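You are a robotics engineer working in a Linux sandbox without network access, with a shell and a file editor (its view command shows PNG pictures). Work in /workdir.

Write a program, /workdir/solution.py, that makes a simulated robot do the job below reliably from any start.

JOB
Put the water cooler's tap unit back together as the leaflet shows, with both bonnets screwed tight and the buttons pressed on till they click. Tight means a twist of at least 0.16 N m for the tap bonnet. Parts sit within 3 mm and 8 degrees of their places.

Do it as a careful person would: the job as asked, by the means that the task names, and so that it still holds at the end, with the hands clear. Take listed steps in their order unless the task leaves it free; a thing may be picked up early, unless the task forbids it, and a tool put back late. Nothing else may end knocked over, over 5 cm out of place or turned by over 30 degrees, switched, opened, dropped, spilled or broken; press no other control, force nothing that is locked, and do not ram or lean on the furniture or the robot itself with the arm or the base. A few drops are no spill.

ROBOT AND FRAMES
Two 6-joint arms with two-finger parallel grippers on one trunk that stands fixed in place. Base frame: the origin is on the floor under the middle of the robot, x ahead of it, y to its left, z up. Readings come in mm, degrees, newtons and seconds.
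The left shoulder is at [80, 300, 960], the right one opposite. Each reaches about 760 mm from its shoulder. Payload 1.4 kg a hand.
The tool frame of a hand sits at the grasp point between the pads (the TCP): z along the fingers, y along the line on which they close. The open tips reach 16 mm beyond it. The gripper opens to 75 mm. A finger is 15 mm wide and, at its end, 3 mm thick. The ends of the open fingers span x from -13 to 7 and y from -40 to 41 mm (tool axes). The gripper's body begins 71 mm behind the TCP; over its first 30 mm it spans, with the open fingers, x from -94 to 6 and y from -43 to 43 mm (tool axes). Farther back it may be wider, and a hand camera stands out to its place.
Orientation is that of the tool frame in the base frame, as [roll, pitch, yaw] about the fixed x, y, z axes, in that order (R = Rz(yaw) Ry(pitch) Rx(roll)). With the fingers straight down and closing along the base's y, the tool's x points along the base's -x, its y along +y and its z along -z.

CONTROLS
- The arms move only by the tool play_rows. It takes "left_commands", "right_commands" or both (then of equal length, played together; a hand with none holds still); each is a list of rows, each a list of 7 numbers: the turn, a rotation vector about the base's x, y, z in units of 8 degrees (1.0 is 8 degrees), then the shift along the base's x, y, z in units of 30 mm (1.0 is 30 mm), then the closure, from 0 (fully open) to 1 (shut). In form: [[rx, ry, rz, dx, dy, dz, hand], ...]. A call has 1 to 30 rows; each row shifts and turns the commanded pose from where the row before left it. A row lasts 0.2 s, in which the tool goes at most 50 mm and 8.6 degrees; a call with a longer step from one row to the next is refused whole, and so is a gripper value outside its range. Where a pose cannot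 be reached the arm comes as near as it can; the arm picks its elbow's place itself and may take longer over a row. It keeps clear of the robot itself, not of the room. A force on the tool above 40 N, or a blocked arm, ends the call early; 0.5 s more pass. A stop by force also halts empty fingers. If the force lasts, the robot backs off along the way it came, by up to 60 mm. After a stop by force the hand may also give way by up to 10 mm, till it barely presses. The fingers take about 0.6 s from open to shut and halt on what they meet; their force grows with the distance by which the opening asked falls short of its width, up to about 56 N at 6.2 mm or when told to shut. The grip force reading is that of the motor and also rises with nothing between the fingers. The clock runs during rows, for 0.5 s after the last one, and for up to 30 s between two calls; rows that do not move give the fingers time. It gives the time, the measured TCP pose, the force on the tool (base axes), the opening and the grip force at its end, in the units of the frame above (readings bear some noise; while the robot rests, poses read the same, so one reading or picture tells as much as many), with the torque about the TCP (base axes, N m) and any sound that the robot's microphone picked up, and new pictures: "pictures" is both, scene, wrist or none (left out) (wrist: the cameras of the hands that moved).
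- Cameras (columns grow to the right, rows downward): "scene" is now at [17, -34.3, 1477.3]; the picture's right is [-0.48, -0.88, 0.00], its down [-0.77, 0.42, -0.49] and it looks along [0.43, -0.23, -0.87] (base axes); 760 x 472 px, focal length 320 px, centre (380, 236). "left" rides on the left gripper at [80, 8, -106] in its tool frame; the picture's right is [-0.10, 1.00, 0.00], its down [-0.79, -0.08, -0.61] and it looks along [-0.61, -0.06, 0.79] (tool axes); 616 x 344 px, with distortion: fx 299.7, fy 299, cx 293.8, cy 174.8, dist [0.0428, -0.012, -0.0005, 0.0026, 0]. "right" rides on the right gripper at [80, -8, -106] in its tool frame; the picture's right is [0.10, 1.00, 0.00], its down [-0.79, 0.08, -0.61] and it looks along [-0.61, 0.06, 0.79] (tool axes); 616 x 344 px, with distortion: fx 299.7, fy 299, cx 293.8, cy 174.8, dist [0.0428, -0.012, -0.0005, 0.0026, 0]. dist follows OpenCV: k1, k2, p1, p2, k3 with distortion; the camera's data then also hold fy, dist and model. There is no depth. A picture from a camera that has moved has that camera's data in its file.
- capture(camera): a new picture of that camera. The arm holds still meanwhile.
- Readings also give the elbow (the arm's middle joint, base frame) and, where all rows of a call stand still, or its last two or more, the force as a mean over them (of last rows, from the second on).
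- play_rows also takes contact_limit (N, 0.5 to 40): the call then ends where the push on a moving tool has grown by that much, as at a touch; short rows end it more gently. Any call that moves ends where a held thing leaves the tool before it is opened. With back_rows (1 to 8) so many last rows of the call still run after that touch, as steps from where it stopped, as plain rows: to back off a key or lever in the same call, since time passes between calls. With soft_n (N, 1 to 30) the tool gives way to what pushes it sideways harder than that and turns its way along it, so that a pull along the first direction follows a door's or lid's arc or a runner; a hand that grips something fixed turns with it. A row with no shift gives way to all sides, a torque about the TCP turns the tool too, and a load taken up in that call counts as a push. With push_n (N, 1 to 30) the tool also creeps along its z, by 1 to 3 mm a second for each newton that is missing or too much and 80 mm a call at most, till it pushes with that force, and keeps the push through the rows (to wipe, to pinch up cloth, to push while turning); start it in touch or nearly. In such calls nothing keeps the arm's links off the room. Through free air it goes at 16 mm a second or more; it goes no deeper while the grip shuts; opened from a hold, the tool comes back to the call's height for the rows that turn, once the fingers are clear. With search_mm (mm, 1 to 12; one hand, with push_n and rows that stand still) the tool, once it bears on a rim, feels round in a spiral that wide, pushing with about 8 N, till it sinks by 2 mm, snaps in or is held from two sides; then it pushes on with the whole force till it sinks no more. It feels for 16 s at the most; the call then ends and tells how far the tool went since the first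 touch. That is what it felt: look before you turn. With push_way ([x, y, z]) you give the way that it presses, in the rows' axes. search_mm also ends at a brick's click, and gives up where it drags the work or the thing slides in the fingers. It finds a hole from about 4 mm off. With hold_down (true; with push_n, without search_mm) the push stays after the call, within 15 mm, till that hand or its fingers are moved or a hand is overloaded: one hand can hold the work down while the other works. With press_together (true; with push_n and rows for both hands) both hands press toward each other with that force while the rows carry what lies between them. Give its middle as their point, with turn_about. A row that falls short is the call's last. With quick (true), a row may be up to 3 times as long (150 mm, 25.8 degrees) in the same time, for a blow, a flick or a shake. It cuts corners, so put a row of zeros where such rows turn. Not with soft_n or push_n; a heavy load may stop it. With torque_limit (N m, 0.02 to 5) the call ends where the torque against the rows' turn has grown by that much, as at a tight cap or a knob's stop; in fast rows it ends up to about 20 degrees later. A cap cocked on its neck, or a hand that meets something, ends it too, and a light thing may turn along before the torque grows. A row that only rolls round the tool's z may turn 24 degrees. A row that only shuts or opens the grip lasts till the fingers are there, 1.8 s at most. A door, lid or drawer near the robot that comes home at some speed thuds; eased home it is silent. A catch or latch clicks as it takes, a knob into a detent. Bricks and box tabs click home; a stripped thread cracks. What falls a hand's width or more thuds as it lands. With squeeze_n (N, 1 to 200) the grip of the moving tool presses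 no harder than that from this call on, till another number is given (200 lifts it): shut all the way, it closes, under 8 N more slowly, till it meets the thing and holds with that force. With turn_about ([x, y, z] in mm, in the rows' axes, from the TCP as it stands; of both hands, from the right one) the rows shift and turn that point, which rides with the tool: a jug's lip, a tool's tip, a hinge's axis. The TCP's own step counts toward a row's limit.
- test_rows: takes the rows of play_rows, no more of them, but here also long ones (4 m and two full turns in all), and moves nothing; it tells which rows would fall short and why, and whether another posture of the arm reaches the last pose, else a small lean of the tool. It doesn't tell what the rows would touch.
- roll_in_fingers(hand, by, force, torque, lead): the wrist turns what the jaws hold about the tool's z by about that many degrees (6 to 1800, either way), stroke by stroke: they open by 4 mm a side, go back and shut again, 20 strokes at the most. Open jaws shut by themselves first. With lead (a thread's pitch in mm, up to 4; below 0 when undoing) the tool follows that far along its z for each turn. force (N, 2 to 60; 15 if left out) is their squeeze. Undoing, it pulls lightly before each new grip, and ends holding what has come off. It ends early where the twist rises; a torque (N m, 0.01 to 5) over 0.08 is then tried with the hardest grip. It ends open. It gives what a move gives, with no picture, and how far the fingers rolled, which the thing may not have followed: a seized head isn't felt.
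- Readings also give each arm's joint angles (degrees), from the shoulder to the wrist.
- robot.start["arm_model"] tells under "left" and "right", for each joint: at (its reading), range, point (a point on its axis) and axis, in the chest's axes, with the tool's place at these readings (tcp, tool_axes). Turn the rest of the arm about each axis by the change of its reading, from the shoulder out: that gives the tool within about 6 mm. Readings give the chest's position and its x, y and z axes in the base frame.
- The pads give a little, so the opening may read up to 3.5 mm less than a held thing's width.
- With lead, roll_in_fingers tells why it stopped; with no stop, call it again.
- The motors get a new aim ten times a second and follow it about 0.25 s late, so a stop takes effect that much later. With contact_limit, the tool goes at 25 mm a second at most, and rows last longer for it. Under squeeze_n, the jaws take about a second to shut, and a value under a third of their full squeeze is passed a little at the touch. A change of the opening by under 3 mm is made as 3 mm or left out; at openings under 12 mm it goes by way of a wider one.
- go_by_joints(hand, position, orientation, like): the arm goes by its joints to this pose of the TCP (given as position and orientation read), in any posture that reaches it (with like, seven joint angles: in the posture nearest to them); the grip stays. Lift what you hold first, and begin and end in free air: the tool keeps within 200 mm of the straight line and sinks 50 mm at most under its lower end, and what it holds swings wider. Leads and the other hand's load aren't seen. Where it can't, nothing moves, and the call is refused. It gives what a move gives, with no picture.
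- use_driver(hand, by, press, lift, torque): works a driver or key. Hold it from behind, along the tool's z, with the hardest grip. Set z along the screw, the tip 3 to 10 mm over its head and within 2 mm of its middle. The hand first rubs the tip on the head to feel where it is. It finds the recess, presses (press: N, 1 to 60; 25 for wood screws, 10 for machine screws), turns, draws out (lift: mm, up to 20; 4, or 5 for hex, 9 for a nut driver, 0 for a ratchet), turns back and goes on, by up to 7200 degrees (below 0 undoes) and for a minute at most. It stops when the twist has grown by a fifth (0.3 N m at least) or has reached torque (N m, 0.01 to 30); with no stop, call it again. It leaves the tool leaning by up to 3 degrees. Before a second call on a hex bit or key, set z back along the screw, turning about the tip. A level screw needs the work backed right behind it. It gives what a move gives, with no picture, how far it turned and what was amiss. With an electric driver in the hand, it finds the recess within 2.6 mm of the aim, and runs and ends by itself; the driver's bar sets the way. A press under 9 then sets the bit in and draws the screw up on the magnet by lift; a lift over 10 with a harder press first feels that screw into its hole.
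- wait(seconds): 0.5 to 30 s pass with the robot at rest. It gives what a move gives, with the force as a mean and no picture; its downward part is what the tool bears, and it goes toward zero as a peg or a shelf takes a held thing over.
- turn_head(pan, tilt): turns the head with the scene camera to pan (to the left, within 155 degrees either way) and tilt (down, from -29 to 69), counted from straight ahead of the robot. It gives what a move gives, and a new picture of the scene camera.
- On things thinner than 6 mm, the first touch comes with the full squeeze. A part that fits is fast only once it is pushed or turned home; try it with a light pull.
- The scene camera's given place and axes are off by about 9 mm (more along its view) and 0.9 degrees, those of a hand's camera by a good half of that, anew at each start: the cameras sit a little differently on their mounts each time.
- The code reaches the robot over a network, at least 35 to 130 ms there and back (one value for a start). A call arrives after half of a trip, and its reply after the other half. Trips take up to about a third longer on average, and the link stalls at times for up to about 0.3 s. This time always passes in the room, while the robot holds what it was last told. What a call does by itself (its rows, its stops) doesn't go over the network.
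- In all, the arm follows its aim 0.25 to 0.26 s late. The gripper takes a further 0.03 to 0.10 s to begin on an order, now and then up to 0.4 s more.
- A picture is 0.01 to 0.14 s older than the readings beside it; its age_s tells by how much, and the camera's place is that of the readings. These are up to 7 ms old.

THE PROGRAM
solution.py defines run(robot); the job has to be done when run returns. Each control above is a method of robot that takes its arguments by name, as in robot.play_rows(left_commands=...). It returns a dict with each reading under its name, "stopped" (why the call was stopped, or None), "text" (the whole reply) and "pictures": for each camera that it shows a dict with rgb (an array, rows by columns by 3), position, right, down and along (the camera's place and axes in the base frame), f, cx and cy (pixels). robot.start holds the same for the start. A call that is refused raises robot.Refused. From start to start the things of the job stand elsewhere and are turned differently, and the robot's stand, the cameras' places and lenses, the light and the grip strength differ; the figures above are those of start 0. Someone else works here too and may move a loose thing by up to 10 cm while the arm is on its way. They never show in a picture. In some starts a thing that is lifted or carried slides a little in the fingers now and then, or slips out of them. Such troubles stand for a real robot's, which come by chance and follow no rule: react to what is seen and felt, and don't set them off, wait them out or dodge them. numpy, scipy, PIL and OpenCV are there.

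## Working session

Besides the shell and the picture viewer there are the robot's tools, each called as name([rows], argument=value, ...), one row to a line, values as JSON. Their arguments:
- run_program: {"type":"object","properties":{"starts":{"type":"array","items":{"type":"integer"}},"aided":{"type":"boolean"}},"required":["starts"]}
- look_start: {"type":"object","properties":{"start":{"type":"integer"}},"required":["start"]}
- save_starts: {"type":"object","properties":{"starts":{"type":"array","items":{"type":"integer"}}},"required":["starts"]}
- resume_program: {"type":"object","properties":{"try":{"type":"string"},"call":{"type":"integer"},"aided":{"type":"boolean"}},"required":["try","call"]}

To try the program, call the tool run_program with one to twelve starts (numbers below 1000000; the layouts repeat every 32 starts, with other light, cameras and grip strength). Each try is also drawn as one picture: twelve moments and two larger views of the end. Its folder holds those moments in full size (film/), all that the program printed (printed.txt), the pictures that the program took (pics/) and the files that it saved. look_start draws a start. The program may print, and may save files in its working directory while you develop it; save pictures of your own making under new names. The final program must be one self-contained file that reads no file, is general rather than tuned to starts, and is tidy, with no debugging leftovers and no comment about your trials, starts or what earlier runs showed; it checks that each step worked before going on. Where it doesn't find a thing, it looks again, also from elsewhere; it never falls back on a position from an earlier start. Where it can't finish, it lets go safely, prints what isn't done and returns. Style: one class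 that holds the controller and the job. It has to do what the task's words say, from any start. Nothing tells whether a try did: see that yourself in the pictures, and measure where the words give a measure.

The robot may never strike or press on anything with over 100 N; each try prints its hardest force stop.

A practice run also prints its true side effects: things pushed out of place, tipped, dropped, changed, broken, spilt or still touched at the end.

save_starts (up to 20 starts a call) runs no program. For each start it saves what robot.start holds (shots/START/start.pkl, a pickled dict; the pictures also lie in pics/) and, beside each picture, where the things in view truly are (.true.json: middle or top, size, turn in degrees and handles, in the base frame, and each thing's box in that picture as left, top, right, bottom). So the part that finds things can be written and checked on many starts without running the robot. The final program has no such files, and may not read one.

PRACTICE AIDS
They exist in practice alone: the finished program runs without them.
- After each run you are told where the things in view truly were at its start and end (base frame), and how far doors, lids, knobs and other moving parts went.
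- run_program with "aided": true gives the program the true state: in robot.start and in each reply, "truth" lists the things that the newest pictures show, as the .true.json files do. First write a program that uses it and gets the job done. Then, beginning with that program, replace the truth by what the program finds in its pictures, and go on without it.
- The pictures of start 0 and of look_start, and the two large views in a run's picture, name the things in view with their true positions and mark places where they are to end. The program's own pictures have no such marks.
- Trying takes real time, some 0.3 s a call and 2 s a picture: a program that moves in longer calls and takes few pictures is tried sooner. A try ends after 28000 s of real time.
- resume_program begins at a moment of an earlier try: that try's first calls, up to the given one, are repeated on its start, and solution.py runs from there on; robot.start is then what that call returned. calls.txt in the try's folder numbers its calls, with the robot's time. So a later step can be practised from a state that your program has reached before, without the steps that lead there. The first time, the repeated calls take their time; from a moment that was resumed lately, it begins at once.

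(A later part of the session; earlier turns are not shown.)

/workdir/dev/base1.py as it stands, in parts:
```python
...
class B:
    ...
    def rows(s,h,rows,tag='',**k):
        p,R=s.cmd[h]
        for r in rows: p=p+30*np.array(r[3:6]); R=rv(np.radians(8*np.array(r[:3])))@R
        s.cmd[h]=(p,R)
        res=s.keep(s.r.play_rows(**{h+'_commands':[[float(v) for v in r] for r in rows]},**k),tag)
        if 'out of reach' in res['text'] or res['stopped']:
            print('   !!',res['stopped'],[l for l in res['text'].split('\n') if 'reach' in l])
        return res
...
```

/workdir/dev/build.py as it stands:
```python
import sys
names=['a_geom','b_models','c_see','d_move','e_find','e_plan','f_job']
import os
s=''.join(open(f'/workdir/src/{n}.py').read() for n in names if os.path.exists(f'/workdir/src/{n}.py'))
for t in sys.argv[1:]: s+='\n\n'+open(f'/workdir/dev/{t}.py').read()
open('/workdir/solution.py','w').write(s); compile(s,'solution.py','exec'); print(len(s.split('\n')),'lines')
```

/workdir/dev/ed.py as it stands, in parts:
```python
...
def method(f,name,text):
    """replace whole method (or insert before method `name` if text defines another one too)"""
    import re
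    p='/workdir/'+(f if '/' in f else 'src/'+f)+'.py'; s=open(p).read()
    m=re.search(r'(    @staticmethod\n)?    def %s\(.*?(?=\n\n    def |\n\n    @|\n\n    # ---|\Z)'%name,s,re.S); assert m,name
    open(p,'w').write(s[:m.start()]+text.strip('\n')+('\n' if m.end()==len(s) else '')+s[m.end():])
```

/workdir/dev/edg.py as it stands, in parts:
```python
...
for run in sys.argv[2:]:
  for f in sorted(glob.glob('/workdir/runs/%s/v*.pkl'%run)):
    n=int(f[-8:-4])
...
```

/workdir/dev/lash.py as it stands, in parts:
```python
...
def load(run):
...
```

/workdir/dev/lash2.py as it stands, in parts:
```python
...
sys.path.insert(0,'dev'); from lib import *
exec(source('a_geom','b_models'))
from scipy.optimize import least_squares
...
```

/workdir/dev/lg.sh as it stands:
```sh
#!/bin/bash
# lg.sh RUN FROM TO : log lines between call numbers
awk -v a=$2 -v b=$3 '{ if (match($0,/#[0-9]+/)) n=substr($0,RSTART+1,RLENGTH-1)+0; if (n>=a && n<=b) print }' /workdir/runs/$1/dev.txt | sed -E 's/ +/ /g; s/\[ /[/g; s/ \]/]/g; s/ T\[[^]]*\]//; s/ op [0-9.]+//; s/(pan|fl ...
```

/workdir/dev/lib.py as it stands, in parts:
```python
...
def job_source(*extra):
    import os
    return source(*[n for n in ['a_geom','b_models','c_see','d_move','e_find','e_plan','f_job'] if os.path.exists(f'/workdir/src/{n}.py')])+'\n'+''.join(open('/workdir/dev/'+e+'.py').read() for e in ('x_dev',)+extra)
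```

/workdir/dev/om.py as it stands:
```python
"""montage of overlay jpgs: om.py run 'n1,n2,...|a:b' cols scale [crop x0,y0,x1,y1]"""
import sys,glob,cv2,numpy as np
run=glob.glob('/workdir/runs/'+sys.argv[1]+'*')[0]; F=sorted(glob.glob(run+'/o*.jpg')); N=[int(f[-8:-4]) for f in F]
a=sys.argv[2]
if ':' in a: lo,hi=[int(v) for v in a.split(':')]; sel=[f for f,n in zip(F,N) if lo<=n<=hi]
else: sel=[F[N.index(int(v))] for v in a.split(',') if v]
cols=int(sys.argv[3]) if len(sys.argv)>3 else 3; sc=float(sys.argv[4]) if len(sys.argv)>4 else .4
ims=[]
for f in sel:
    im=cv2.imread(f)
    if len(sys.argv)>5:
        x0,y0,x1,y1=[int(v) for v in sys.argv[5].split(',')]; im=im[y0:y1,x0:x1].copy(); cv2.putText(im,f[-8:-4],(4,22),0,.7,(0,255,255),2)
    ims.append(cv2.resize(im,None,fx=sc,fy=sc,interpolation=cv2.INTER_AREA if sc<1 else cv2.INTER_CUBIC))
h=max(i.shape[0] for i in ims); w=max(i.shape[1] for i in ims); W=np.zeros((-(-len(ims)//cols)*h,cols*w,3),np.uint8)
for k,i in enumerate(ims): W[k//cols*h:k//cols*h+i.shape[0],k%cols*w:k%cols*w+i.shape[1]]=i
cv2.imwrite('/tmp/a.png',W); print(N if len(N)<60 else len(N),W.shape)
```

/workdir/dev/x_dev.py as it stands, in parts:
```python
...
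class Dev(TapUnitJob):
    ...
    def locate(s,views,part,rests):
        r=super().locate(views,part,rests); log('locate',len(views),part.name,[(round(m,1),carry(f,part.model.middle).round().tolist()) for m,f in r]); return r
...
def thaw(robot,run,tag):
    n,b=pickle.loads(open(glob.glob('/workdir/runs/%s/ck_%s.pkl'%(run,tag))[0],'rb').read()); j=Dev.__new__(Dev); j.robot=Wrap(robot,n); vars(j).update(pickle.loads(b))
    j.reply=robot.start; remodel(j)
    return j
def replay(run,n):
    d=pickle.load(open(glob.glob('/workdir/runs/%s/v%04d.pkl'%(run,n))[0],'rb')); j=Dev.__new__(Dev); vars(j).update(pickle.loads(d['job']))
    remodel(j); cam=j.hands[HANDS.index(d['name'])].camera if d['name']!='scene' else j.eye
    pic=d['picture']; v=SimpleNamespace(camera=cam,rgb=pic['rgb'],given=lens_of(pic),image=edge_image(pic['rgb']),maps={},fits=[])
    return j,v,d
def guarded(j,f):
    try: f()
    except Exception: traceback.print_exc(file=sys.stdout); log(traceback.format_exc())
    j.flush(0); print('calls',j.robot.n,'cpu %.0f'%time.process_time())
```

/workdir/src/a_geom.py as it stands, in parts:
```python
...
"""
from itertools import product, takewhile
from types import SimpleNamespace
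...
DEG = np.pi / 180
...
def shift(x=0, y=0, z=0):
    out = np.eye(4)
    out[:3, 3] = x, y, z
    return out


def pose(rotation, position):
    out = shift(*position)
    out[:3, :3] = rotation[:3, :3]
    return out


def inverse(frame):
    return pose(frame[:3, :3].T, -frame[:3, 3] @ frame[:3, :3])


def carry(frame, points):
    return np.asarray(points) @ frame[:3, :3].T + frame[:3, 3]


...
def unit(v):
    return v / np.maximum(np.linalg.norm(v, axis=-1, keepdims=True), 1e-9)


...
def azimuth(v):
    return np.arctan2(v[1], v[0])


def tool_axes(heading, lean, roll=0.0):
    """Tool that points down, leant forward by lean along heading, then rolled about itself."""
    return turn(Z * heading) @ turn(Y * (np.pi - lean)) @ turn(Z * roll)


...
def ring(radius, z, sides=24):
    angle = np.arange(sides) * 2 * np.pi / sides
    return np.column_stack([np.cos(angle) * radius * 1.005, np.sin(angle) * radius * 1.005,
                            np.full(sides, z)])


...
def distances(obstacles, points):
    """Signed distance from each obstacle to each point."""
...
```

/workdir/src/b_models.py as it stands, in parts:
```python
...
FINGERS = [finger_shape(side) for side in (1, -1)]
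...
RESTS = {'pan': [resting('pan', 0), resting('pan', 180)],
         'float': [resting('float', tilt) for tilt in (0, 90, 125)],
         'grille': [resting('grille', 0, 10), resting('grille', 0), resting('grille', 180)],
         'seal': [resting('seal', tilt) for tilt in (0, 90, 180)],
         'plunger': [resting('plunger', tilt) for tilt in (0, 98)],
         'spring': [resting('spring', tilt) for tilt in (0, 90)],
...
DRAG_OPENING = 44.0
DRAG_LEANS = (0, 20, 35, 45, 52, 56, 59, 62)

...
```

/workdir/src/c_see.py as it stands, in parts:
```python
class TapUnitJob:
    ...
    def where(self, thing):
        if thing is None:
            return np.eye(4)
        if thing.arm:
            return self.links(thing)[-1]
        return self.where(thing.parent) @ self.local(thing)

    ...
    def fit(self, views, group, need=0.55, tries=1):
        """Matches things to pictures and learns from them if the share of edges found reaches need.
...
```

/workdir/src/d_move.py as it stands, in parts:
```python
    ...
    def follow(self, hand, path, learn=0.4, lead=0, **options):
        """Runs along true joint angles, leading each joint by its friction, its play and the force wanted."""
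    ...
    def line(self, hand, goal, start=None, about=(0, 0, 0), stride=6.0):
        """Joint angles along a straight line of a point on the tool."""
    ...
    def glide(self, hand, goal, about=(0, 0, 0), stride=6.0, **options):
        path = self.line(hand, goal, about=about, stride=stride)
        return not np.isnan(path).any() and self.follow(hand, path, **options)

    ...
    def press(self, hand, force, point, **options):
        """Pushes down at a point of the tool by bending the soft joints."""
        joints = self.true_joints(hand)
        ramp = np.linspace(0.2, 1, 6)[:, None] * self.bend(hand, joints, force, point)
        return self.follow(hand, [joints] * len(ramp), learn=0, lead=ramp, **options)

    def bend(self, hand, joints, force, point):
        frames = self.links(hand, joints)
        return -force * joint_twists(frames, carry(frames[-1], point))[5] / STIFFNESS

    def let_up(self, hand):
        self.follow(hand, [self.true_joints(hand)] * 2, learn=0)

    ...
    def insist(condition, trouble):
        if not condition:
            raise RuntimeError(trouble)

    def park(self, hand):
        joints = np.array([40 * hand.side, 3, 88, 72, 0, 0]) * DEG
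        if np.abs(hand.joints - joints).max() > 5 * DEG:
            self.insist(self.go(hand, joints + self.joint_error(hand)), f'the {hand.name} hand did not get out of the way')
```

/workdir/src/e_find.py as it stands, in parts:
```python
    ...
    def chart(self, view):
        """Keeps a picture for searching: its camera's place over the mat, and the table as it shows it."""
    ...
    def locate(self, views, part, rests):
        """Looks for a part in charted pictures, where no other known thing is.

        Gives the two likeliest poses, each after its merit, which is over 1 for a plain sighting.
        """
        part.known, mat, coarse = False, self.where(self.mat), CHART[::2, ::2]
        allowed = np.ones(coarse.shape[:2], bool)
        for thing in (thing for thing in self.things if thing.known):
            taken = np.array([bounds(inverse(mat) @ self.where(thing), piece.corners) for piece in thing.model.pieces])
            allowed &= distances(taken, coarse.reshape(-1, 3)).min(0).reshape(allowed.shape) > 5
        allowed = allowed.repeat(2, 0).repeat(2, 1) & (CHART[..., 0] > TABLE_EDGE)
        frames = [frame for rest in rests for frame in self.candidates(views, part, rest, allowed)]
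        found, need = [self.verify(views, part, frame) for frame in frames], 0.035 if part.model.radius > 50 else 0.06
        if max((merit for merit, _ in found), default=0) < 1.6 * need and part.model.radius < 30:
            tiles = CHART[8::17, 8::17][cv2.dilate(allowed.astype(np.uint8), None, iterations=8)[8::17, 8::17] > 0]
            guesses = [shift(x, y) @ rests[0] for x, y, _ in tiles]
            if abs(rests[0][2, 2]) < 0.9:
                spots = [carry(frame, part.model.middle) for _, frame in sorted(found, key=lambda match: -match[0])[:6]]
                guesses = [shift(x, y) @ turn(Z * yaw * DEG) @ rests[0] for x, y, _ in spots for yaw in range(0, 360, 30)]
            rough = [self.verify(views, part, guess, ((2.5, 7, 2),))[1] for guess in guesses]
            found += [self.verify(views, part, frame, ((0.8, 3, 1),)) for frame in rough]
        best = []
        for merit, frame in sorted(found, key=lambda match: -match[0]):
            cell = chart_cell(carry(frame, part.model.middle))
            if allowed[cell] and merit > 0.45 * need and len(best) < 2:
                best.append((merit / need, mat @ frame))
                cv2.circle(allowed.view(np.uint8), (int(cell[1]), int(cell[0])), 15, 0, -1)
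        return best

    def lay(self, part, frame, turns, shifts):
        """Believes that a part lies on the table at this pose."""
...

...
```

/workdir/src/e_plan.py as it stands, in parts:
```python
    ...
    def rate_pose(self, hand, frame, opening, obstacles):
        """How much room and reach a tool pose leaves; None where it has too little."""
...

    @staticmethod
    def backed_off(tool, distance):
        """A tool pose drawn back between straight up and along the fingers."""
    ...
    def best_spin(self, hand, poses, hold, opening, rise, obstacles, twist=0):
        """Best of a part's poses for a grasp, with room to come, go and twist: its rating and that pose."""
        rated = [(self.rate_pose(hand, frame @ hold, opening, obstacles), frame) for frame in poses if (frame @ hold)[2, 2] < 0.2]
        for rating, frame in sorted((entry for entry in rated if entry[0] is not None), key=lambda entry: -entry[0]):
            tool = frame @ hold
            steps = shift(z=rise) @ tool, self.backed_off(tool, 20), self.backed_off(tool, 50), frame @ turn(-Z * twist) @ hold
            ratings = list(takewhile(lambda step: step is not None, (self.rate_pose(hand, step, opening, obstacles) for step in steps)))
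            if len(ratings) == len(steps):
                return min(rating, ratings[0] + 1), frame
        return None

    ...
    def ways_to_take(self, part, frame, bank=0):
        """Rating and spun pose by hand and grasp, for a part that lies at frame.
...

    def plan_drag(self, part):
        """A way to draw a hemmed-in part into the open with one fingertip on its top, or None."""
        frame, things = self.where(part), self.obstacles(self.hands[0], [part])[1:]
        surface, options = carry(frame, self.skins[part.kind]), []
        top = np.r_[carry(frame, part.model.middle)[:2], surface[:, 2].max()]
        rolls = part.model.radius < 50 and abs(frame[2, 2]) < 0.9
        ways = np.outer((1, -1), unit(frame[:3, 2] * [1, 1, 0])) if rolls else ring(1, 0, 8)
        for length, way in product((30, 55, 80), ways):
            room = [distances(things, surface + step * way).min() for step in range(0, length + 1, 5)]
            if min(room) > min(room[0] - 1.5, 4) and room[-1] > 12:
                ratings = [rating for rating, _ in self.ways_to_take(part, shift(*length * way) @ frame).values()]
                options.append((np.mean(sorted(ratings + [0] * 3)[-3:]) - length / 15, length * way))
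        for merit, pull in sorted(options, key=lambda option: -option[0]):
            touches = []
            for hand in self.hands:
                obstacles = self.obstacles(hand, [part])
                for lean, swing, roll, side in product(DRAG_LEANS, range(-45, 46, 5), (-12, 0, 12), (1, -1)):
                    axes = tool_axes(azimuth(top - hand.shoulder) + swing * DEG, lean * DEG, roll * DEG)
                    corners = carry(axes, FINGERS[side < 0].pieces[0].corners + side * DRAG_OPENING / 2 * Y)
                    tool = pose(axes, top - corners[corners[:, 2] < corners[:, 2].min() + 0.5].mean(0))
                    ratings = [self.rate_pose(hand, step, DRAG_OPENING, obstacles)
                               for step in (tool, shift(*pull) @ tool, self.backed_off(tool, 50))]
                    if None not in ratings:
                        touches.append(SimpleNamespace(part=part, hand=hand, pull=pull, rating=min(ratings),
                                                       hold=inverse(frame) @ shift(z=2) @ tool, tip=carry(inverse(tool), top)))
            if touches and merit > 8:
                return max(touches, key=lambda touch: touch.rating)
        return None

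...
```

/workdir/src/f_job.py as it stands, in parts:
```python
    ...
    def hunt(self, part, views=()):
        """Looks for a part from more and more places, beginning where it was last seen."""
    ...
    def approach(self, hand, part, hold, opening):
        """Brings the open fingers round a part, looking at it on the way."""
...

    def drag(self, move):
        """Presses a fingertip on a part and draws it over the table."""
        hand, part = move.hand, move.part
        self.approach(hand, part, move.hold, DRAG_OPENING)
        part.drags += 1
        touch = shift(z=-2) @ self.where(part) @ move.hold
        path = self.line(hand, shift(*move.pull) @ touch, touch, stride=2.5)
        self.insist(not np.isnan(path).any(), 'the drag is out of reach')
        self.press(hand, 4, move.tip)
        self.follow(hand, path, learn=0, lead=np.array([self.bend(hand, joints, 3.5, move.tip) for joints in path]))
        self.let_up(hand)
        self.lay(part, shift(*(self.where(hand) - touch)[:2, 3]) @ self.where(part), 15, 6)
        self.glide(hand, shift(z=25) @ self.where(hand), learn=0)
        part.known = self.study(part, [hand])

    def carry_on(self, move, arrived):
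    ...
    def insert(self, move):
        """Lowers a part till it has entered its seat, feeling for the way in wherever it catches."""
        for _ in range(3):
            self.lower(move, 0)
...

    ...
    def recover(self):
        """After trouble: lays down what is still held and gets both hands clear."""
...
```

```bash
cd /workdir && export OMP_NUM_THREADS=1 OPENBLAS_NUM_THREADS=1 && python3 - <<'E'
import sys; sys.path.insert(0,'dev'); from ed import *
sub('e_find','for thing in (thing for thing in self.things if thing.known):','for thing in (thing for thing in self.things if thing.known and thing is not self.mat):')
E
cat dev/surv.py | head -40; ls runs/028_start36/v*.pkl | wc -l
```

```text
import glob,re
FIT=(.78,12)
def truth_of(n):
    blk=open('/workdir/all_starts.txt').read().split('== ')[n%32+1].split('\n')[1:]; T=[]
    for l in blk:
        if '[' not in l: continue
        name=l[:l.index('[')].strip(); v=[float(x) for x in re.findall(r'-?\d+\.?\d*',l[l.index('['):])]
        if name in NAMES: T.append(dict(name=name,centre=v[:3],yaw=v[6],tilt=v[7],foot_top_z=v[8:10]))
    U=[t for t in T if t['name']=='cooler tap unit']; g=[t for t in T if t['name']=='drip grille']
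    O=truth_frame(U[0]) if U else shift(g[0]['centre'][0]+158.5,g[0]['centre'][1]+105,740)
    return O,[(NAMES[t['name']],inverse(O)@truth_frame(t)) for t in T if t['name']!='cooler tap unit']
def survey_views(d):
    """replays the pictures of a survey run through a fresh job"""
    n=int(d.split('start')[-1]); F=sorted(glob.glob(d+'/v*.pkl')); D=[pickle.load(open(f,'rb')) for f in F]
    old=pickle.loads(D[0]['job']); st={'pictures':{}}
    for h in old['hands']:
        T=forward(h.base if hasattr(h,'base') else h.shoulder,h.joints)[-1]; C=T@h.mount; st[h.name+'_position']=T[:3,3]; st[h.name+'_orientation']=Rotation.from_matrix(T[:3,:3]).as_euler('xyz',degrees=True); st[h.name+'_opening']=75
        st['pictures'][h.name]=dict(position=C[:3,3],right=C[:3,0],down=C[:3,1],along=C[:3,2])
    class R: start=st; Refused=Exception
    j=Dev(); j.robot=Wrap(R); j.set_up_beliefs(st); j.set_up_motion(st); j.flush=lambda *a:0; j.freeze=None
    def gen():
        for e in D:
            for h,o in zip(j.hands,pickle.loads(e['job'])['hands']): j.note_posture(h,forward(o.base if hasattr(o,'base') else o.shoulder,o.joints)[-1],o.opening)
            v=j.open_view(e['name'],e['picture'])
            if e['name']=='scene': j.find_mat(v)
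            else: j.fit(v,v.camera.parent.fingers); v.s=j.fit(v,[j.unit,j.mat],*FIT)
            yield v
    O,T=truth_of(n)
    for e in D:
        for t in e['truth']:
            if t['name'] in NAMES and NAMES[t['name']]!='unit':
                F=inverse(O)@truth_frame(t)
                if not any(k==NAMES[t['name']] and np.linalg.norm(F[:3,3]-G[:3,3])<10 for k,G in T): T.append((NAMES[t['name']],F))
    return j,gen(),(O,T)
14
```

```bash
cd /workdir && export OMP_NUM_THREADS=1 OPENBLAS_NUM_THREADS=1 && cat > dev/smoke.py <<'E'
import sys,resource
sys.path.insert(0,'/workdir/dev'); from lib import *
exec(job_source())
def log(*a): print(*a)
run=sys.argv[1]; N=[int(f[-8:-4]) for f in sorted(glob.glob('/workdir/runs/%s/v*.pkl'%run))][5:14]; V=[]
for n in N:
    j,v,d=replay(run,n); j.fit([v],[j.unit,j.mat],.5); V.append(j.chart(v))
for p in j.parts:
    f=j.locate(V,p,RESTS[p.kind][:1])
    if f: j.lay(p,f[0][1],3,1.5)
print(resource.getrusage(0).ru_maxrss/1e3,'MB',time.process_time())
E
python3 dev/smoke.py 028_start36 | cut -c1-120 && python3 dev/build.py x_dev x_e2
```

```text
locate 9 blue button [(2.4, [753.0, 214.0, 748.0])]
locate 9 seal [(2.7, [476.0, -242.0, 751.0]), (2.5, [478.0, 256.0, 751.0])]
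locate 9 seal [(2.5, [478.0, 256.0, 751.0]), (1.1, [504.0, -361.0, 751.0])]
locate 9 float [(2.7, [508.0, -364.0, 752.0]), (0.6, [595.0, 124.0, 752.0])]
locate 9 grille [(2.2, [434.0, -127.0, 754.0]), (0.6, [696.0, 215.0, 754.0])]
locate 9 pan [(2.9, [428.0, 106.0, 752.0]), (0.8, [581.0, -442.0, 752.0])]
locate 9 bonnet [(2.7, [561.0, 209.0, 757.0]), (2.4, [604.0, -182.0, 757.0])]
locate 9 bonnet [(2.4, [604.0, -182.0, 757.0]), (0.6, [491.0, -351.0, 757.0])]
locate 9 plunger [(2.6, [372.0, -52.0, 766.0]), (2.6, [594.0, 124.0, 766.0])]
locate 9 plunger [(2.6, [594.0, 124.0, 766.0])]
locate 9 grey button [(2.0, [699.0, -255.0, 748.0]), (1.3, [688.0, 301.0, 748.0])]
locate 9 spring [(2.5, [557.0, -338.0, 749.0]), (0.5, [373.0, -32.0, 749.0])]
locate 9 spring [(2.5, [687.0, 296.0, 749.0]), (0.7, [376.0, 347.0, 749.0])]
343.372 MB 13.515742886
2134 lines
```

run_program(starts=[36,39,32,34], aided=true)

```text
start 36: the program ran to its end; ended at 222 s after 93 calls; force stops 0; side effects: none; picture: runs/029_start36/film.png
truly, at the start (base frame, mm): tap seal middle [478.0, 256.0, 751.0], turned -165.0 degrees; tap plunger middle [594.0, 126.0, 766.0], turned -175.0 degrees; tap seal middle [477.0, -241.0, 751.0], turned -98.0 degrees; tap plunger middle [372.0, -50.0, 766.0], turned -142.0 degrees; tap spring middle [557.0, -337.0, 748.0], turned 134.0 degrees; drip pan middle [428.0, 107.0, 752.0], turned 63.0 degrees; drip float middle [508.0, -363.0, 752.0], turned -90.0 degrees; drip grille middle [435.0, -125.0, 755.0], turned -90.0 degrees; tap bonnet middle [561.0, 210.0, 757.0], turned 167.0 degrees; blue tap button middle [752.0, 217.0, 748.0], turned 32.0 degrees; tap bonnet middle [604.0, -180.0, 757.0], turned -79.0 degrees; grey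 tap button middle [700.0, -254.0, 748.0], turned -9.0 degrees; cup tube middle [458.0, -515.0, 805.0], turned -90.0 degrees; cup tube middle [602.0, -515.0, 805.0], turned -90.0 degrees; yellow plug middle [439.0, 477.0, 745.0], turned -90.0 degrees; cooler tap unit middle [610.0, -20.0, 829.0], turned -90.0 degrees
truly, at the end (base frame, mm): tap seal middle [478.0, 256.0, 751.0], turned -165.0 degrees; tap plunger middle [594.0, 126.0, 766.0], turned -175.0 degrees; tap spring middle [687.0, 296.0, 748.0], turned -109.0 degrees; tap seal middle [477.0, -241.0, 751.0], turned -98.0 degrees; tap plunger middle [372.0, -50.0, 766.0], turned -142.0 degrees; tap spring middle [557.0, -337.0, 748.0], turned 134.0 degrees; drip pan middle [428.0, 107.0, 752.0], turned 63.0 degrees; drip float middle [508.0, -363.0, 752.0], turned -90.0 degrees; drip grille middle [435.0, -125.0, 755.0], turned -90.0 degrees; tap bonnet middle [561.0, 210.0, 757.0], turned 167.0 degrees; blue tap button middle [775.0, 217.0, 748.0], turned -16.0 degrees; tap bonnet middle [604.0, -180.0, 757.0], turned -79.0 degrees; grey tap button middle [700.0, -254.0, 748.0], turned -9.0 degrees; cup tube middle [458.0, -515.0, 805.0], turned -90.0 degrees; yellow lead middle [318.0, 525.0, 743.0]; yellow plug middle [439.0, 477.0, 745.0], turned -90.0 degrees
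the fingers missed the blue button
found no way to grasp the blue button and seat it
found no way to grasp the blue button and seat it
calls 93 cpu 36

start 39: the program ran to its end; ended at 195 s after 80 calls; force stops 0; side effects: none; picture: runs/029_start39/film.png
truly, at the start (base frame, mm): tap seal middle [282.0, 137.0, 751.0], turned -93.0 degrees; tap plunger middle [284.0, 66.0, 766.0], turned -11.0 degrees; tap spring middle [308.0, 2.0, 748.0], turned 158.0 degrees; tap seal middle [258.0, -328.0, 751.0], turned 96.0 degrees; tap plunger middle [472.0, -152.0, 766.0], turned 60.0 degrees; tap spring middle [380.0, -349.0, 748.0], turned 129.0 degrees; drip pan middle [208.0, 64.0, 752.0], turned -85.0 degrees; drip float middle [306.0, -385.0, 752.0], turned 165.0 degrees; drip grille middle [236.0, -125.0, 755.0], turned -87.0 degrees; tap bonnet middle [390.0, 302.0, 757.0], turned -164.0 degrees; blue tap button middle [314.0, 239.0, 748.0], turned -27.0 degrees; tap bonnet middle [526.0, -268.0, 757.0], turned -66.0 degrees; grey tap button middle [424.0, -277.0, 748.0], turned 78.0 degrees; cooler tap unit middle [410.0, -20.0, 829.0], turned -90.0 degrees; tap unit leaflet middle [594.0, -20.0, 973.0], turned -90.0 degrees; cup tube middle [258.0, -515.0, 805.0], turned -90.0 degrees
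truly, at the end (base frame, mm): tap seal middle [282.0, 137.0, 751.0], turned -93.0 degrees; tap plunger middle [284.0, 66.0, 766.0], turned -11.0 degrees; tap spring middle [308.0, 2.0, 748.0], turned 158.0 degrees; tap seal middle [258.0, -328.0, 751.0], turned 96.0 degrees; tap plunger middle [472.0, -152.0, 766.0], turned 60.0 degrees; tap spring middle [380.0, -349.0, 748.0], turned 129.0 degrees; drip pan middle [208.0, 64.0, 752.0], turned -85.0 degrees; drip float middle [306.0, -385.0, 752.0], turned 165.0 degrees; drip grille middle [236.0, -125.0, 755.0], turned -87.0 degrees; tap bonnet middle [390.0, 302.0, 757.0], turned -164.0 degrees; blue tap button middle [314.0, 239.0, 748.0], turned -27.0 degrees; tap bonnet middle [492.0, -347.0, 757.0], turned -50.0 degrees; grey tap button middle [424.0, -277.0, 748.0], turned 78.0 degrees; cup tube middle [402.0, -515.0, 805.0], turned -90.0 degrees; cup tube middle [258.0, -515.0, 805.0], turned -90.0 degrees; yellow plug middle [239.0, 477.0, 745.0], turned -90.0 degrees
the bonnet has moved
calls 80 cpu 25

start 32: the program ran to its end; ended at 159 s after 67 calls; force stops 0; side effects: none; picture: runs/029_start32/film.png
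truly, at the start (base frame, mm): tap seal middle [565.0, 106.0, 751.0], turned -132.0 degrees; tap plunger middle [505.0, 157.0, 766.0], turned -169.0 degrees; tap spring middle [456.0, 158.0, 748.0], turned -100.0 degrees; tap seal middle [406.0, -385.0, 751.0], turned 129.0 degrees; tap plunger middle [372.0, -343.0, 766.0], turned 73.0 degrees; tap spring middle [500.0, -284.0, 748.0], turned -3.0 degrees; drip pan middle [452.0, 33.0, 752.0], turned 54.0 degrees; drip float middle [507.0, -237.0, 752.0], turned 44.0 degrees; drip grille middle [435.0, -225.0, 755.0], turned -90.0 degrees; tap bonnet middle [652.0, 32.0, 757.0], turned -96.0 degrees; blue tap button middle [605.0, 199.0, 748.0], turned -157.0 degrees; tap bonnet middle [651.0, -333.0, 757.0], turned -178.0 degrees; grey tap button middle [530.0, -377.0, 748.0], turned 10.0 degrees; yellow lead middle [318.0, 425.0, 743.0]; yellow plug middle [439.0, 377.0, 745.0], turned -90.0 degrees; yellow plug middle [439.0, 473.0, 745.0], turned -90.0 degrees
truly, at the end (base frame, mm): tap seal middle [565.0, 106.0, 751.0], turned -132.0 degrees; tap plunger middle [505.0, 157.0, 766.0], turned -169.0 degrees; tap spring middle [456.0, 158.0, 748.0], turned -100.0 degrees; tap seal middle [406.0, -385.0, 751.0], turned 129.0 degrees; tap plunger middle [372.0, -343.0, 766.0], turned 73.0 degrees; tap spring middle [500.0, -284.0, 748.0], turned -3.0 degrees; drip pan middle [452.0, 33.0, 752.0], turned 54.0 degrees; drip float middle [507.0, -237.0, 752.0], turned 44.0 degrees; drip grille middle [435.0, -225.0, 755.0], turned -90.0 degrees; tap bonnet middle [418.0, 220.0, 758.0], turned 0.0 degrees; blue tap button middle [605.0, 199.0, 748.0], turned -157.0 degrees; tap bonnet middle [651.0, -333.0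, 757.0], turned -178.0 degrees; grey tap button middle [530.0, -377.0, 748.0], turned 10.0 degrees; yellow plug middle [439.0, 377.0, 745.0], turned -90.0 degrees; yellow lead middle [318.0, 425.0, 743.0]; cup tube middle [458.0, -615.0, 805.0], turned -90.0 degrees
calls 67 cpu 27

start 34: the program ran to its end; ended at 161 s after 65 calls; force stops 0; side effects: none; picture: runs/029_start34/film.png
truly, at the start (base frame, mm): tap seal middle [563.0, 224.0, 751.0], turned -115.0 degrees; tap plunger middle [455.0, 213.0, 766.0], turned 39.0 degrees; tap spring middle [548.0, 261.0, 748.0], turned -129.0 degrees; tap seal middle [528.0, -299.0, 751.0], turned -132.0 degrees; tap plunger middle [611.0, -180.0, 766.0], turned 13.0 degrees; tap spring middle [671.0, -195.0, 748.0], turned -25.0 degrees; drip pan middle [467.0, 82.0, 752.0], turned -92.0 degrees; drip float middle [555.0, -214.0, 752.0], turned -118.0 degrees; drip grille middle [434.0, -126.0, 755.0], turned -86.0 degrees; tap bonnet middle [667.0, 124.0, 757.0], turned 71.0 degrees; blue tap button middle [630.0, 303.0, 748.0], turned -158.0 degrees; tap bonnet middle [607.0, -286.0, 757.0], turned -44.0 degrees; grey tap button middle [472.0, -294.0, 748.0], turned 118.0 degrees; yellow lead middle [318.0, 525.0, 743.0]; cup tube middle [458.0, -515.0, 805.0], turned -90.0 degrees; yellow plug middle [439.0, 477.0, 745.0], turned -90.0 degrees
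truly, at the end (base frame, mm): tap seal middle [563.0, 224.0, 751.0], turned -115.0 degrees; tap plunger middle [455.0, 213.0, 766.0], turned 39.0 degrees; tap spring middle [548.0, 261.0, 748.0], turned -129.0 degrees; tap seal middle [528.0, -299.0, 751.0], turned -132.0 degrees; tap plunger middle [611.0, -180.0, 766.0], turned 13.0 degrees; tap spring middle [671.0, -195.0, 748.0], turned -25.0 degrees; drip pan middle [467.0, 82.0, 752.0], turned -92.0 degrees; drip float middle [555.0, -214.0, 752.0], turned -118.0 degrees; drip grille middle [434.0, -126.0, 755.0], turned -86.0 degrees; tap bonnet middle [411.0, 300.0, 757.0], turned 1.0 degrees; blue tap button middle [630.0, 303.0, 748.0], turned -158.0 degrees; tap bonnet middle [607.0, -286.0, 757.0], turned -44.0 degrees; grey tap button middle [472.0, -294.0, 748.0], turned 118.0 degrees; yellow plug middle [439.0, 477.0, 745.0], turned -90.0 degrees; yellow lead middle [318.0, 525.0, 743.0]; cup tube middle [458.0, -515.0, 805.0], turned -90.0 degrees
calls 65 cpu 33
```

```bash
cd /workdir && for s in 36 39 32 34; do echo == $s; bash dev/lg.sh 029_start$s 31 200 130 | grep -v -E "locate|settle [1-3] " | tail -n 34; done
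```

```text
== 36
 > drag #37
 #41 L bl92 blue @mat [159.5 235.5 0.] ax[0. 0.] y-0.2 d[0.5 -2.5 0.4] t0
 #43 L bl92 blue @mat [158.7 235.6 0.] ax[0. 0.] y-0.9 d[-0.3 -2.4 0.4] t0
 #45 L bl85 blue @mat [158.2 235.7 0.] ax[0. 0.] y-0.6 d[-0.7 -2.3 0.4] t0
 #51 L un99 bl58 bl96 blue @mat [155.1 239.1 0.2] ax[0. 0.] y6.3 d[-4.8 2.1 0.6] t0
 PLAN drag blue button left [-80.4 0. 0.] rating 12.9 [0.8 -0.3 -0.5] [6.3 -22.3 15.9] 4s
 > drag #53
 #57 L bl95 blue @mat [155.8 238.3 0.2] ax[0. 0.] y6.5 d[-4.1 1.4 0.6] t0
 #60 L bl95 blue @mat [156.1 238.1 0.2] ax[0. 0.] y5.4 d[-3.8 1.1 0.6] t0
 #63 L bl77 blue @mat [156.2 237.9 0.2] ax[0. 0.] y6.2 d[-3.7 0.9 0.5] t0
 settle 4 [1. 1.4 0.5 -0.2 -0.3 -0.6] 
 #73 L un74 un76 bl32 bl80 blue @mat [146.8 242.1 0.5] ax[0. 0.] y1.2 d[-12.9 5.1 0.8] t0
 PLAN blue button 1 left grasp 8 lean 56 rating 11.2 to [0. 52.1 221.3] [0. 0. 1.] 2s
 > take #74
 #78 L bl91 blue @mat [150.1 240.6 0.2] ax[0. 0.] y0.5 d[-9.7 3.7 0.6] t0
 #80 L bl97 blue @mat [152.7 239.6 -0.] ax[0. 0.] y5.1 d[-7.1 2.6 0.3] t0
 #82 L bl75 blue @mat [154.9 238.4 -0.2] ax[0. 0.] y6.2 d[-5. 1.5 0.2] t0
 settle 5 [1. 1.2 -0.1 0.3 -1.1 -0.4] FAIL
 TROUBLE #90 the fingers missed the blue button
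 TROUBLE #93 found no way to grasp the blue button and seat it
 TROUBLE #93 found no way to grasp the blue button and seat it
 CHECKPOINT end call 93 t 221.5 cpu 36
== 39
 > take #38
 #42 R un98 bo23 bo29 UNSEEN @mat [122.2 -228.3 17.4] ax[24.6 -51.8] y-64.6 d[22.3 35.4 -0.6] t90
 TROUBLE #42 the bonnet has moved
 > hunt #42
 confirm True ['0.96', '0.96', '0.96', '0.96', '0.84', '0.84'] @mat [81. -339.3 17.4] ax[44.1 36.5] y39.6 d[-0.2 -0.2 -0.6] t90
 PLAN bonnet 1 right grasp 5 lean 90 rating 20.5 to [-0. 52.1 169.] [0. 0. 1.] 1s
 > take #56
 #60 R un88 bo76 @mat [81.1 -339.2 17.4] ax[44.1 36.6] y39.7 d[-0.2 -0.1 -0.6] t90
 #62 R un89 bo85 @mat [81.1 -339.1 17.5] ax[44.1 36.6] y39.7 d[-0.1 -0. -0.5] t90
 #64 R un84 bo88 @mat [81.2 -339.3 17.5] ax[44.1 36.6] y39.7 d[-0.1 -0.2 -0.5] t90
 #71 R un73 un81 bo88 @right [79.8 -343.2 60.6] ax[44.1 36.5] y135.2 d[-0.4 -2.2 1.2] t91
 > lay_down #71
 #73 R un79 bo86 @right [80.9 -340.5 57.8] ax[44.1 36.6] y132.5 d[-0.3 -0.4 0.6] t90
 #75 R un84 bo90 @right [82.2 -339.8 29.7] ax[44.1 36.6] y129.6 d[0. 0.3 -0.3] t90
 nudge #77 [0.1 0.4 0.2 1. 0.3 -1.2] h -151.4 F[0.5 0. 2.5]
 #80 R un81 bo77 @mat [81.2 -343.6 17.5] ax[43.9 36.8] y130.0 d[0. -1.5 0.5] t90
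 CHECKPOINT end call 80 t 194.3 cpu 25
== 32
 > take #39
 #43 L un77 bo73 bo68 @mat [57.2 129. 17.4] ax[5.5 57.] y84.5 d[1.1 0. 0.4] t90
 #47 L un91 bo49 bo68 @mat [54.1 129.5 17.2] ax[5.6 57.] y84.4 d[-2.2 0.3 0.2] t90
 #49 L un91 bo71 bo73 @mat [54.7 129.4 17.2] ax[5.5 57.] y84.5 d[-1.7 0.2 0.2] t90
 settle 5 [-0.1 1. 0.3 0.6 -0. -0.8] 
 #58 L un95 bo83 @left [41. 131.6 56.8] ax[6. 57.] y173.3 d[-0.3 0.4 0.1] t89
 > lay_down #58
 #60 L un96 bo96 @left [-172.1 317.8 57.2] ax[-0.3 57.3] y-179.7 d[-0.1 -0.4 -0.9] t90
 #62 L un99 bo94 @left [-179.5 316.8 26.4] ax[-0. 57.3] y-179.9 d[-0.3 -0.4 -0.6] t90
 nudge #64 [-0.2 0.5 -0.1 -1.2 0.3 -0.8] h -0.6 F[0.4 -0.4 2.]
 #67 L un99 bo87 @mat [-175.9 316.8 17.4] ax[0. 57.3] y180.0 d[-0.7 -0.4 -0.6] t90
 CHECKPOINT end call 67 t 158.7 cpu 27
== 34
 > take #41
 #44 L un76 bo96 @mat [82.4 165.8 17.4] ax[-19.3 -53.9] y-109.7 d[1.1 -0.4 0.4] t90
 #46 L un77 bo81 @mat [82.2 165.8 17.5] ax[-19.2 -54.] y-109.6 d[1. -0.5 0.5] t90
 #49 L un88 bo65 bo60 @mat [82. 166.1 17.6] ax[-19.2 -54.] y-109.5 d[0.9 -0.2 0.6] t90
 #55 L un77 bo27 bo67 @left [72.5 170.4 56.8] ax[-20.6 -53.5] y158.8 d[2.8 -2.8 -1.3] t92
 > lay_down #55
 #57 L un96 bo96 @left [-177.1 344. 59.4] ax[0.9 -57.3] y-178.7 d[0.9 -0.5 -2.3] t95
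 #59 L un86 bo91 @left [-178.2 342.8 27.3] ax[0.4 -57.3] y-179.4 d[0.5 -0.7 -2.1] t93
 nudge #62 [-0.2 0.3 0.5 0.7 -0.1 1.] h -1.3 F[-0.6 0.1 1.2]
 #65 L un92 bo90 @mat [-182.5 343.7 17.4] ax[0.6 -57.3] y-179.4 d[0.3 0.3 0.4] t90
 CHECKPOINT end call 65 t 161.3 cpu 33
```

```bash
cd /workdir && export OMP_NUM_THREADS=1 OPENBLAS_NUM_THREADS=1 && grep PLAN runs/029_start36/dev.txt; cat > dev/calls.py <<'E'
import pickle,sys,glob,numpy as np
np.set_printoptions(precision=1,suppress=True,linewidth=200)
L=pickle.load(open(glob.glob('/workdir/runs/'+sys.argv[1]+'/log.pkl')[0],'rb'))
for n,k,a,r in L:
    if int(sys.argv[2])<=n<=int(sys.argv[3]) and k=='play_rows':
        h='left' if 'left_commands' in a else 'right'; rows=np.array(a[h+'_commands'])
        print(n,h[0],len(rows),rows[:,3:6].sum(0)*30,r[h+'_position'],r[h+'_orientation'],'F',r[h+'_force'],'op',r[h+'_opening'],'j3',r[h+'_joint angles'][3],r['stopped'] or '')
E
python3 dev/calls.py 029_start36 42 51; python3 dev/calls.py 029_start36 64 72;  rm -f /tmp/a.png; python3 dev/om.py 029_start36 45,51,63,82 2 0.6
```

```text
 PLAN drag blue button left [-39.1  39.1   0. ] rating 12.2 [ 0.8 -0.2 -0.6] [  6.3 -22.3  15.9] 3s
 PLAN drag blue button left [-80.4   0.    0. ] rating 12.9 [ 0.8 -0.3 -0.5] [  6.3 -22.3  15.9] 4s
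 PLAN blue button 1 left grasp 8 lean 56 rating 11.2 to [  0.   52.1 221.3] [0. 0. 1.] 2s
42 l 8 [ 20.5  -6.1 -39.1] [737.5, 243.6, 798.1] [-161.3, 54.3, -174.8] F [-2.3, -0.4, 0.7] op 44.1 j3 50.2 
44 l 4 [  8.6  -3.5 -19.6] [746.4, 240.0, 777.9] [-161.2, 54.4, -175.3] F [-3.5, 0.2, 0.0] op 44.1 j3 43.1 
46 l 2 [ 3.3  2.4 -7.5] [749.3, 240.7, 771.2] [-159.8, 54.8, -173.8] F [-1.1, 0.4, 1.3] op 44.1 j3 42.0 
47 l 6 [-22.4   4.9 -35.7] [746.8, 241.9, 767.1] [-160.5, 54.0, -174.3] F [-2.0, 0.5, 3.8] op 44.1 j3 41.9 
48 l 23 [-33.7  41.2  12.1] [709.8, 274.1, 759.5] [-161.6, 54.1, -176.6] F [1.2, -1.7, 3.0] op 44.1 j3 64.9 
49 l 2 [ 18.5 -11.2  18.5] [711.7, 271.9, 761.6] [-161.4, 54.6, -176.6] F [-0.5, 0.6, 0.6] op 44.1 j3 64.4 
50 l 5 [ 1.9 -2.2 31.2] [710.7, 271.5, 778.8] [-161.3, 54.0, -176.7] F [0.6, -0.2, -0.1] op 44.1 j3 64.5 
64 l 2 [  1.9  -3.3 -13.1] [748.2, 241.9, 774.4] [-176.1, 60.1, 161.4] F [-0.3, 0.1, 0.8] op 44.1 j3 47.4 
65 l 1 [0.6 2.  2.4] [751.2, 243.2, 776.3] [-178.1, 61.4, 159.3] F [1.8, -0.6, -0.5] op 44.1 j3 48.1 
66 l 1 [-0.3  0.7  0.7] [749.7, 243.2, 774.5] [-177.8, 60.9, 159.7] F [-1.0, 0.2, 0.0] op 44.1 j3 48.1 
67 l 1 [ 1.  -0.5  1.3] [750.7, 242.2, 775.6] [-177.2, 61.3, 160.5] F [0.9, 0.3, 0.1] op 44.1 j3 48.2 
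68 l 6 [-24.2   2.5 -43.4] [747.9, 243.8, 770.4] [-176.9, 60.2, 161.0] F [-1.9, -0.6, 3.8] op 44.1 j3 48.2 
69 l 30 [-69.3  -1.7  14. ] [671.7, 245.4, 760.1] [-178.5, 57.3, 160.1] F [2.3, 0.1, 2.7] op 44.1 j3 83.3 
70 l 3 [-7.3 -0.1  0.5] [664.2, 245.8, 759.1] [-178.4, 57.0, 160.2] F [2.0, 1.0, 2.7] op 44.1 j3 85.7 
71 l 2 [13.8  2.2 12.6] [663.1, 247.3, 758.8] [-178.5, 56.8, 160.3] F [-1.2, -0.2, 0.5] op 44.1 j3 86.1 
72 l 5 [-0.9  1.5 28.8] [662.4, 248.5, 777.0] [-178.3, 56.5, 160.6] F [1.8, -0.4, -0.6] op 44.1 j3 86.4 
[3, 5, 7, 10, 12, 14, 16, 18, 20, 23, 25, 27, 29, 31, 33, 36, 41, 43, 45, 51, 57, 60, 63, 73, 78, 80, 82] (826, 1478, 3)
```

View /tmp/a.png

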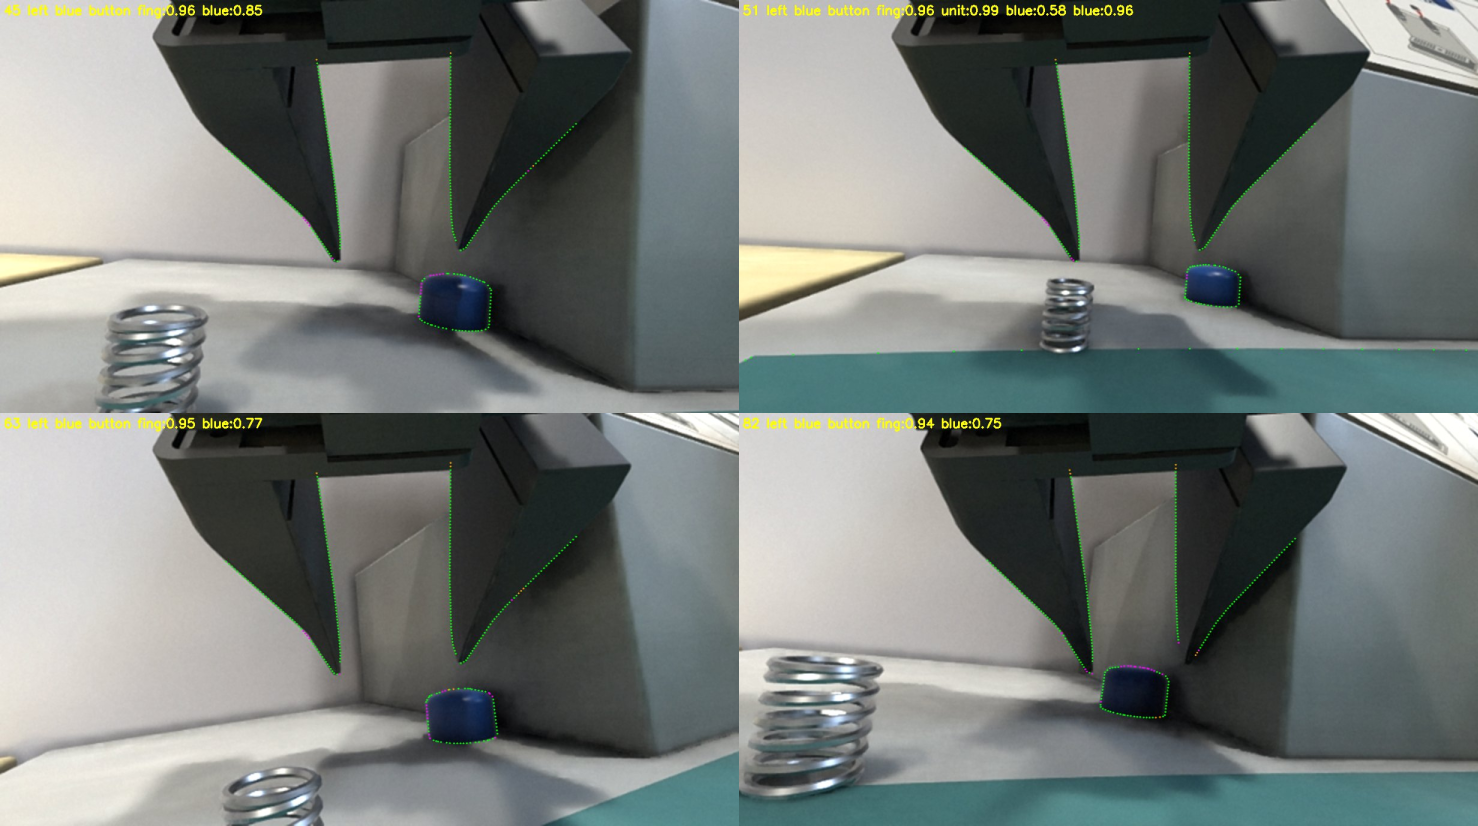

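```bash
cd /workdir && export OMP_NUM_THREADS=1 OPENBLAS_NUM_THREADS=1 && python3 - <<'E'
import sys; sys.path.insert(0,'dev'); from ed import *
method('e_plan','plan_drag','''
    def ways_to_hook(self, part, pull):
        """Poses that put one fingertip just over a part's rear edge, from where it can sink and pull."""
        frame, way = self.where(part), unit(pull)
        surface, middle = carry(frame, self.skins[part.kind]), carry(frame, part.model.middle)
        edge = np.r_[(middle + way * ((surface - middle) @ way).min())[:2], surface[:, 2].max()]
        sink = shift(z=-0.4 * np.ptp(surface[:, 2]))
        for hand in self.hands:
            obstacles = self.obstacles(hand, [part])
            for lean, swing, roll, side in product(DRAG_LEANS, range(-45, 46, 5), (-10, 0, 10), (1, -1)):
                axes = tool_axes(azimuth(edge - hand.shoulder) + swing * DEG, lean * DEG, roll * DEG)
                corners = carry(axes, FINGERS[side < 0].pieces[0].corners + side * DRAG_OPENING / 2 * Y)
                tool = pose(axes, edge - corners[corners[:, 2] < corners[:, 2].min() + 0.5].mean(0))
                steps = (sink @ tool, shift(*pull) @ sink @ tool, self.backed_off(tool, 50))
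                rating = abs(way @ axes[:3, 1]) < 0.6 and self.rate_poses(hand, steps, DRAG_OPENING, obstacles)
                if rating:
                    yield SimpleNamespace(part=part, hand=hand, pull=pull, sink=sink, rating=min(rating),
                                          hold=inverse(frame) @ shift(z=2) @ tool, tip=carry(inverse(tool), edge))

    def plan_drag(self, part):
        """A way to draw a hemmed-in part into the open, or None."""
        frame, things, options = self.where(part), self.obstacles(self.hands[0], [part])[1:], []
        surface = carry(frame, self.skins[part.kind])
        for length, way in product((40, 75), ring(1, 0, 12)):
            room = [distances(things, surface + step * way).min() for step in range(0, length + 1, 5)]
            if min(room) > min(room[0] - 1.5, 4) and room[-1] > 12:
                ratings = [rating for rating, _ in self.ways_to_take(part, shift(*length * way) @ frame).values()]
                options.append((np.mean(sorted(ratings + [0] * 3)[-3:]) - length / 20, length * way))
        for merit, pull in sorted(options, key=lambda option: -option[0]):
            drag = merit > 8 and max(self.ways_to_hook(part, pull), key=lambda drag: drag.rating, default=None)
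            if drag:
                return drag
        return None
''')
sub('e_plan','''            ratings = list(takewhile(lambda step: step is not None, (self.rate_pose(hand, step, opening, obstacles) for step in steps)))
            if len(ratings) == len(steps):
''','''            ratings = self.rate_poses(hand, steps, opening, obstacles)
            if ratings:
''')
sub('e_plan','''    @staticmethod
    def backed_off''','''    def rate_poses(self, hand, frames, opening, obstacles):
        """The ratings of several poses, or None if one of them won't do."""
        ratings = []
        for frame in frames:
            ratings.append(self.rate_pose(hand, frame, opening, obstacles))
            if ratings[-1] is None:
                return None
        return ratings

    @staticmethod
    def backed_off''')
sub('a_geom','from itertools import product, takewhile','from itertools import product')
method('f_job','drag','''
    def drag(self, move):
        """Hooks a fingertip over a part's rear edge and draws it over the table."""
        hand, part = move.hand, move.part
        self.approach(hand, part, move.hold, DRAG_OPENING)
        part.drags += 1
        self.press(hand, 3, move.tip)
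        path = self.line(hand, shift(*move.pull) @ move.sink @ self.where(part) @ move.hold, stride=2.5)
        self.insist(not np.isnan(path).any(), 'the drag is out of reach')
        self.follow(hand, path, learn=0, lead=np.array([self.bend(hand, joints, 1.5, move.tip) for joints in path]))
        self.let_up(hand)
        self.lay(part, shift(*move.pull) @ self.where(part), 0, 0)
        self.glide(hand, shift(*-0.1 * move.pull + 45 * Z) @ self.where(hand), learn=0)
        part.known = False
''')
sub('b_models','DRAG_LEANS = (0, 20, 35, 45, 52, 56, 59, 62)','DRAG_LEANS = (0, 20, 35, 45, 52, 55, 58, 61)')
E
python3 dev/layouts.py 4,7 0;python3 dev/layouts.py 4 2; python3 dev/layouts.py 4 1;  python3 dev/layouts.py 4 3
```

```text
4 [594. -20.] blue:NONE[[158.0, 237.0]] grey:(12) 17s
7 [394. -20.] pan:D bonn:(12)G[-20.0, -35.0]D 24s
4 [594. -20.] blue:NONE[[158.0, 237.0]] 15s
4 [594. -20.] bonn:D blue:NONE[[158.0, 237.0]] 17s
4 [594. -20.] bonn:D bonn:D blue:NONE[[158.0, 237.0]] grey:(11)G[-35.0, -20.0] 21s
```

```bash
cd /workdir && export OMP_NUM_THREADS=1 OPENBLAS_NUM_THREADS=1 && python3 - <<'E'
import sys; sys.path.insert(0,'dev'); from ed import *
sub('e_plan','(middle + way * ((surface - middle) @ way).min())','(middle + 0.8 * way * ((surface - middle) @ way).min())')
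sub('e_plan','-0.4 * np.ptp','-0.15 * np.ptp')
E
for s in 0 1 2 3; do python3 dev/layouts.py 4 $s; done; grep CHECK runs/029_start36/dev.txt
```

```text
4 [594. -20.] blue:L(6)G[-65.0, 38.0] grey:(12) 14s
4 [594. -20.] bonn:D blue:LG[-65.0, 38.0] 16s
4 [594. -20.] blue:LG[-65.0, 38.0] 16s
4 [594. -20.] bonn:D bonn:D blue:LG[-65.0, 38.0] grey:G[-35.0, -20.0] 23s
 CHECKPOINT blue call 36 t 93.8 cpu 19
 CHECKPOINT end call 93 t 221.5 cpu 36
```

```bash
cd /workdir && cat > dev/x_e3.py <<'E'
KEEP=True
def run(robot):
    j=thaw(robot,'029_start36','blue')
    def go():
        for name in ('blue button','grey button'):
            p=[p for p in j.parts if p.name==name][0]
            for k in range(2):
                try:
                    j.recover()
                    if not p.known: j.hunt(p)
                    for h in j.hands: j.park(h)
                    j.leeway=3
                    m=j.plan_drag(p) if k==0 else None
                    if m: log('DRAG',m.pull,m.rating,(j.where(p)@m.hold)[:3,2]); j.drag(m)
                except RuntimeError as e: print(e)
    guarded(j,go)
E
python3 dev/build.py x_dev x_e3
```

```text
2139 lines
```

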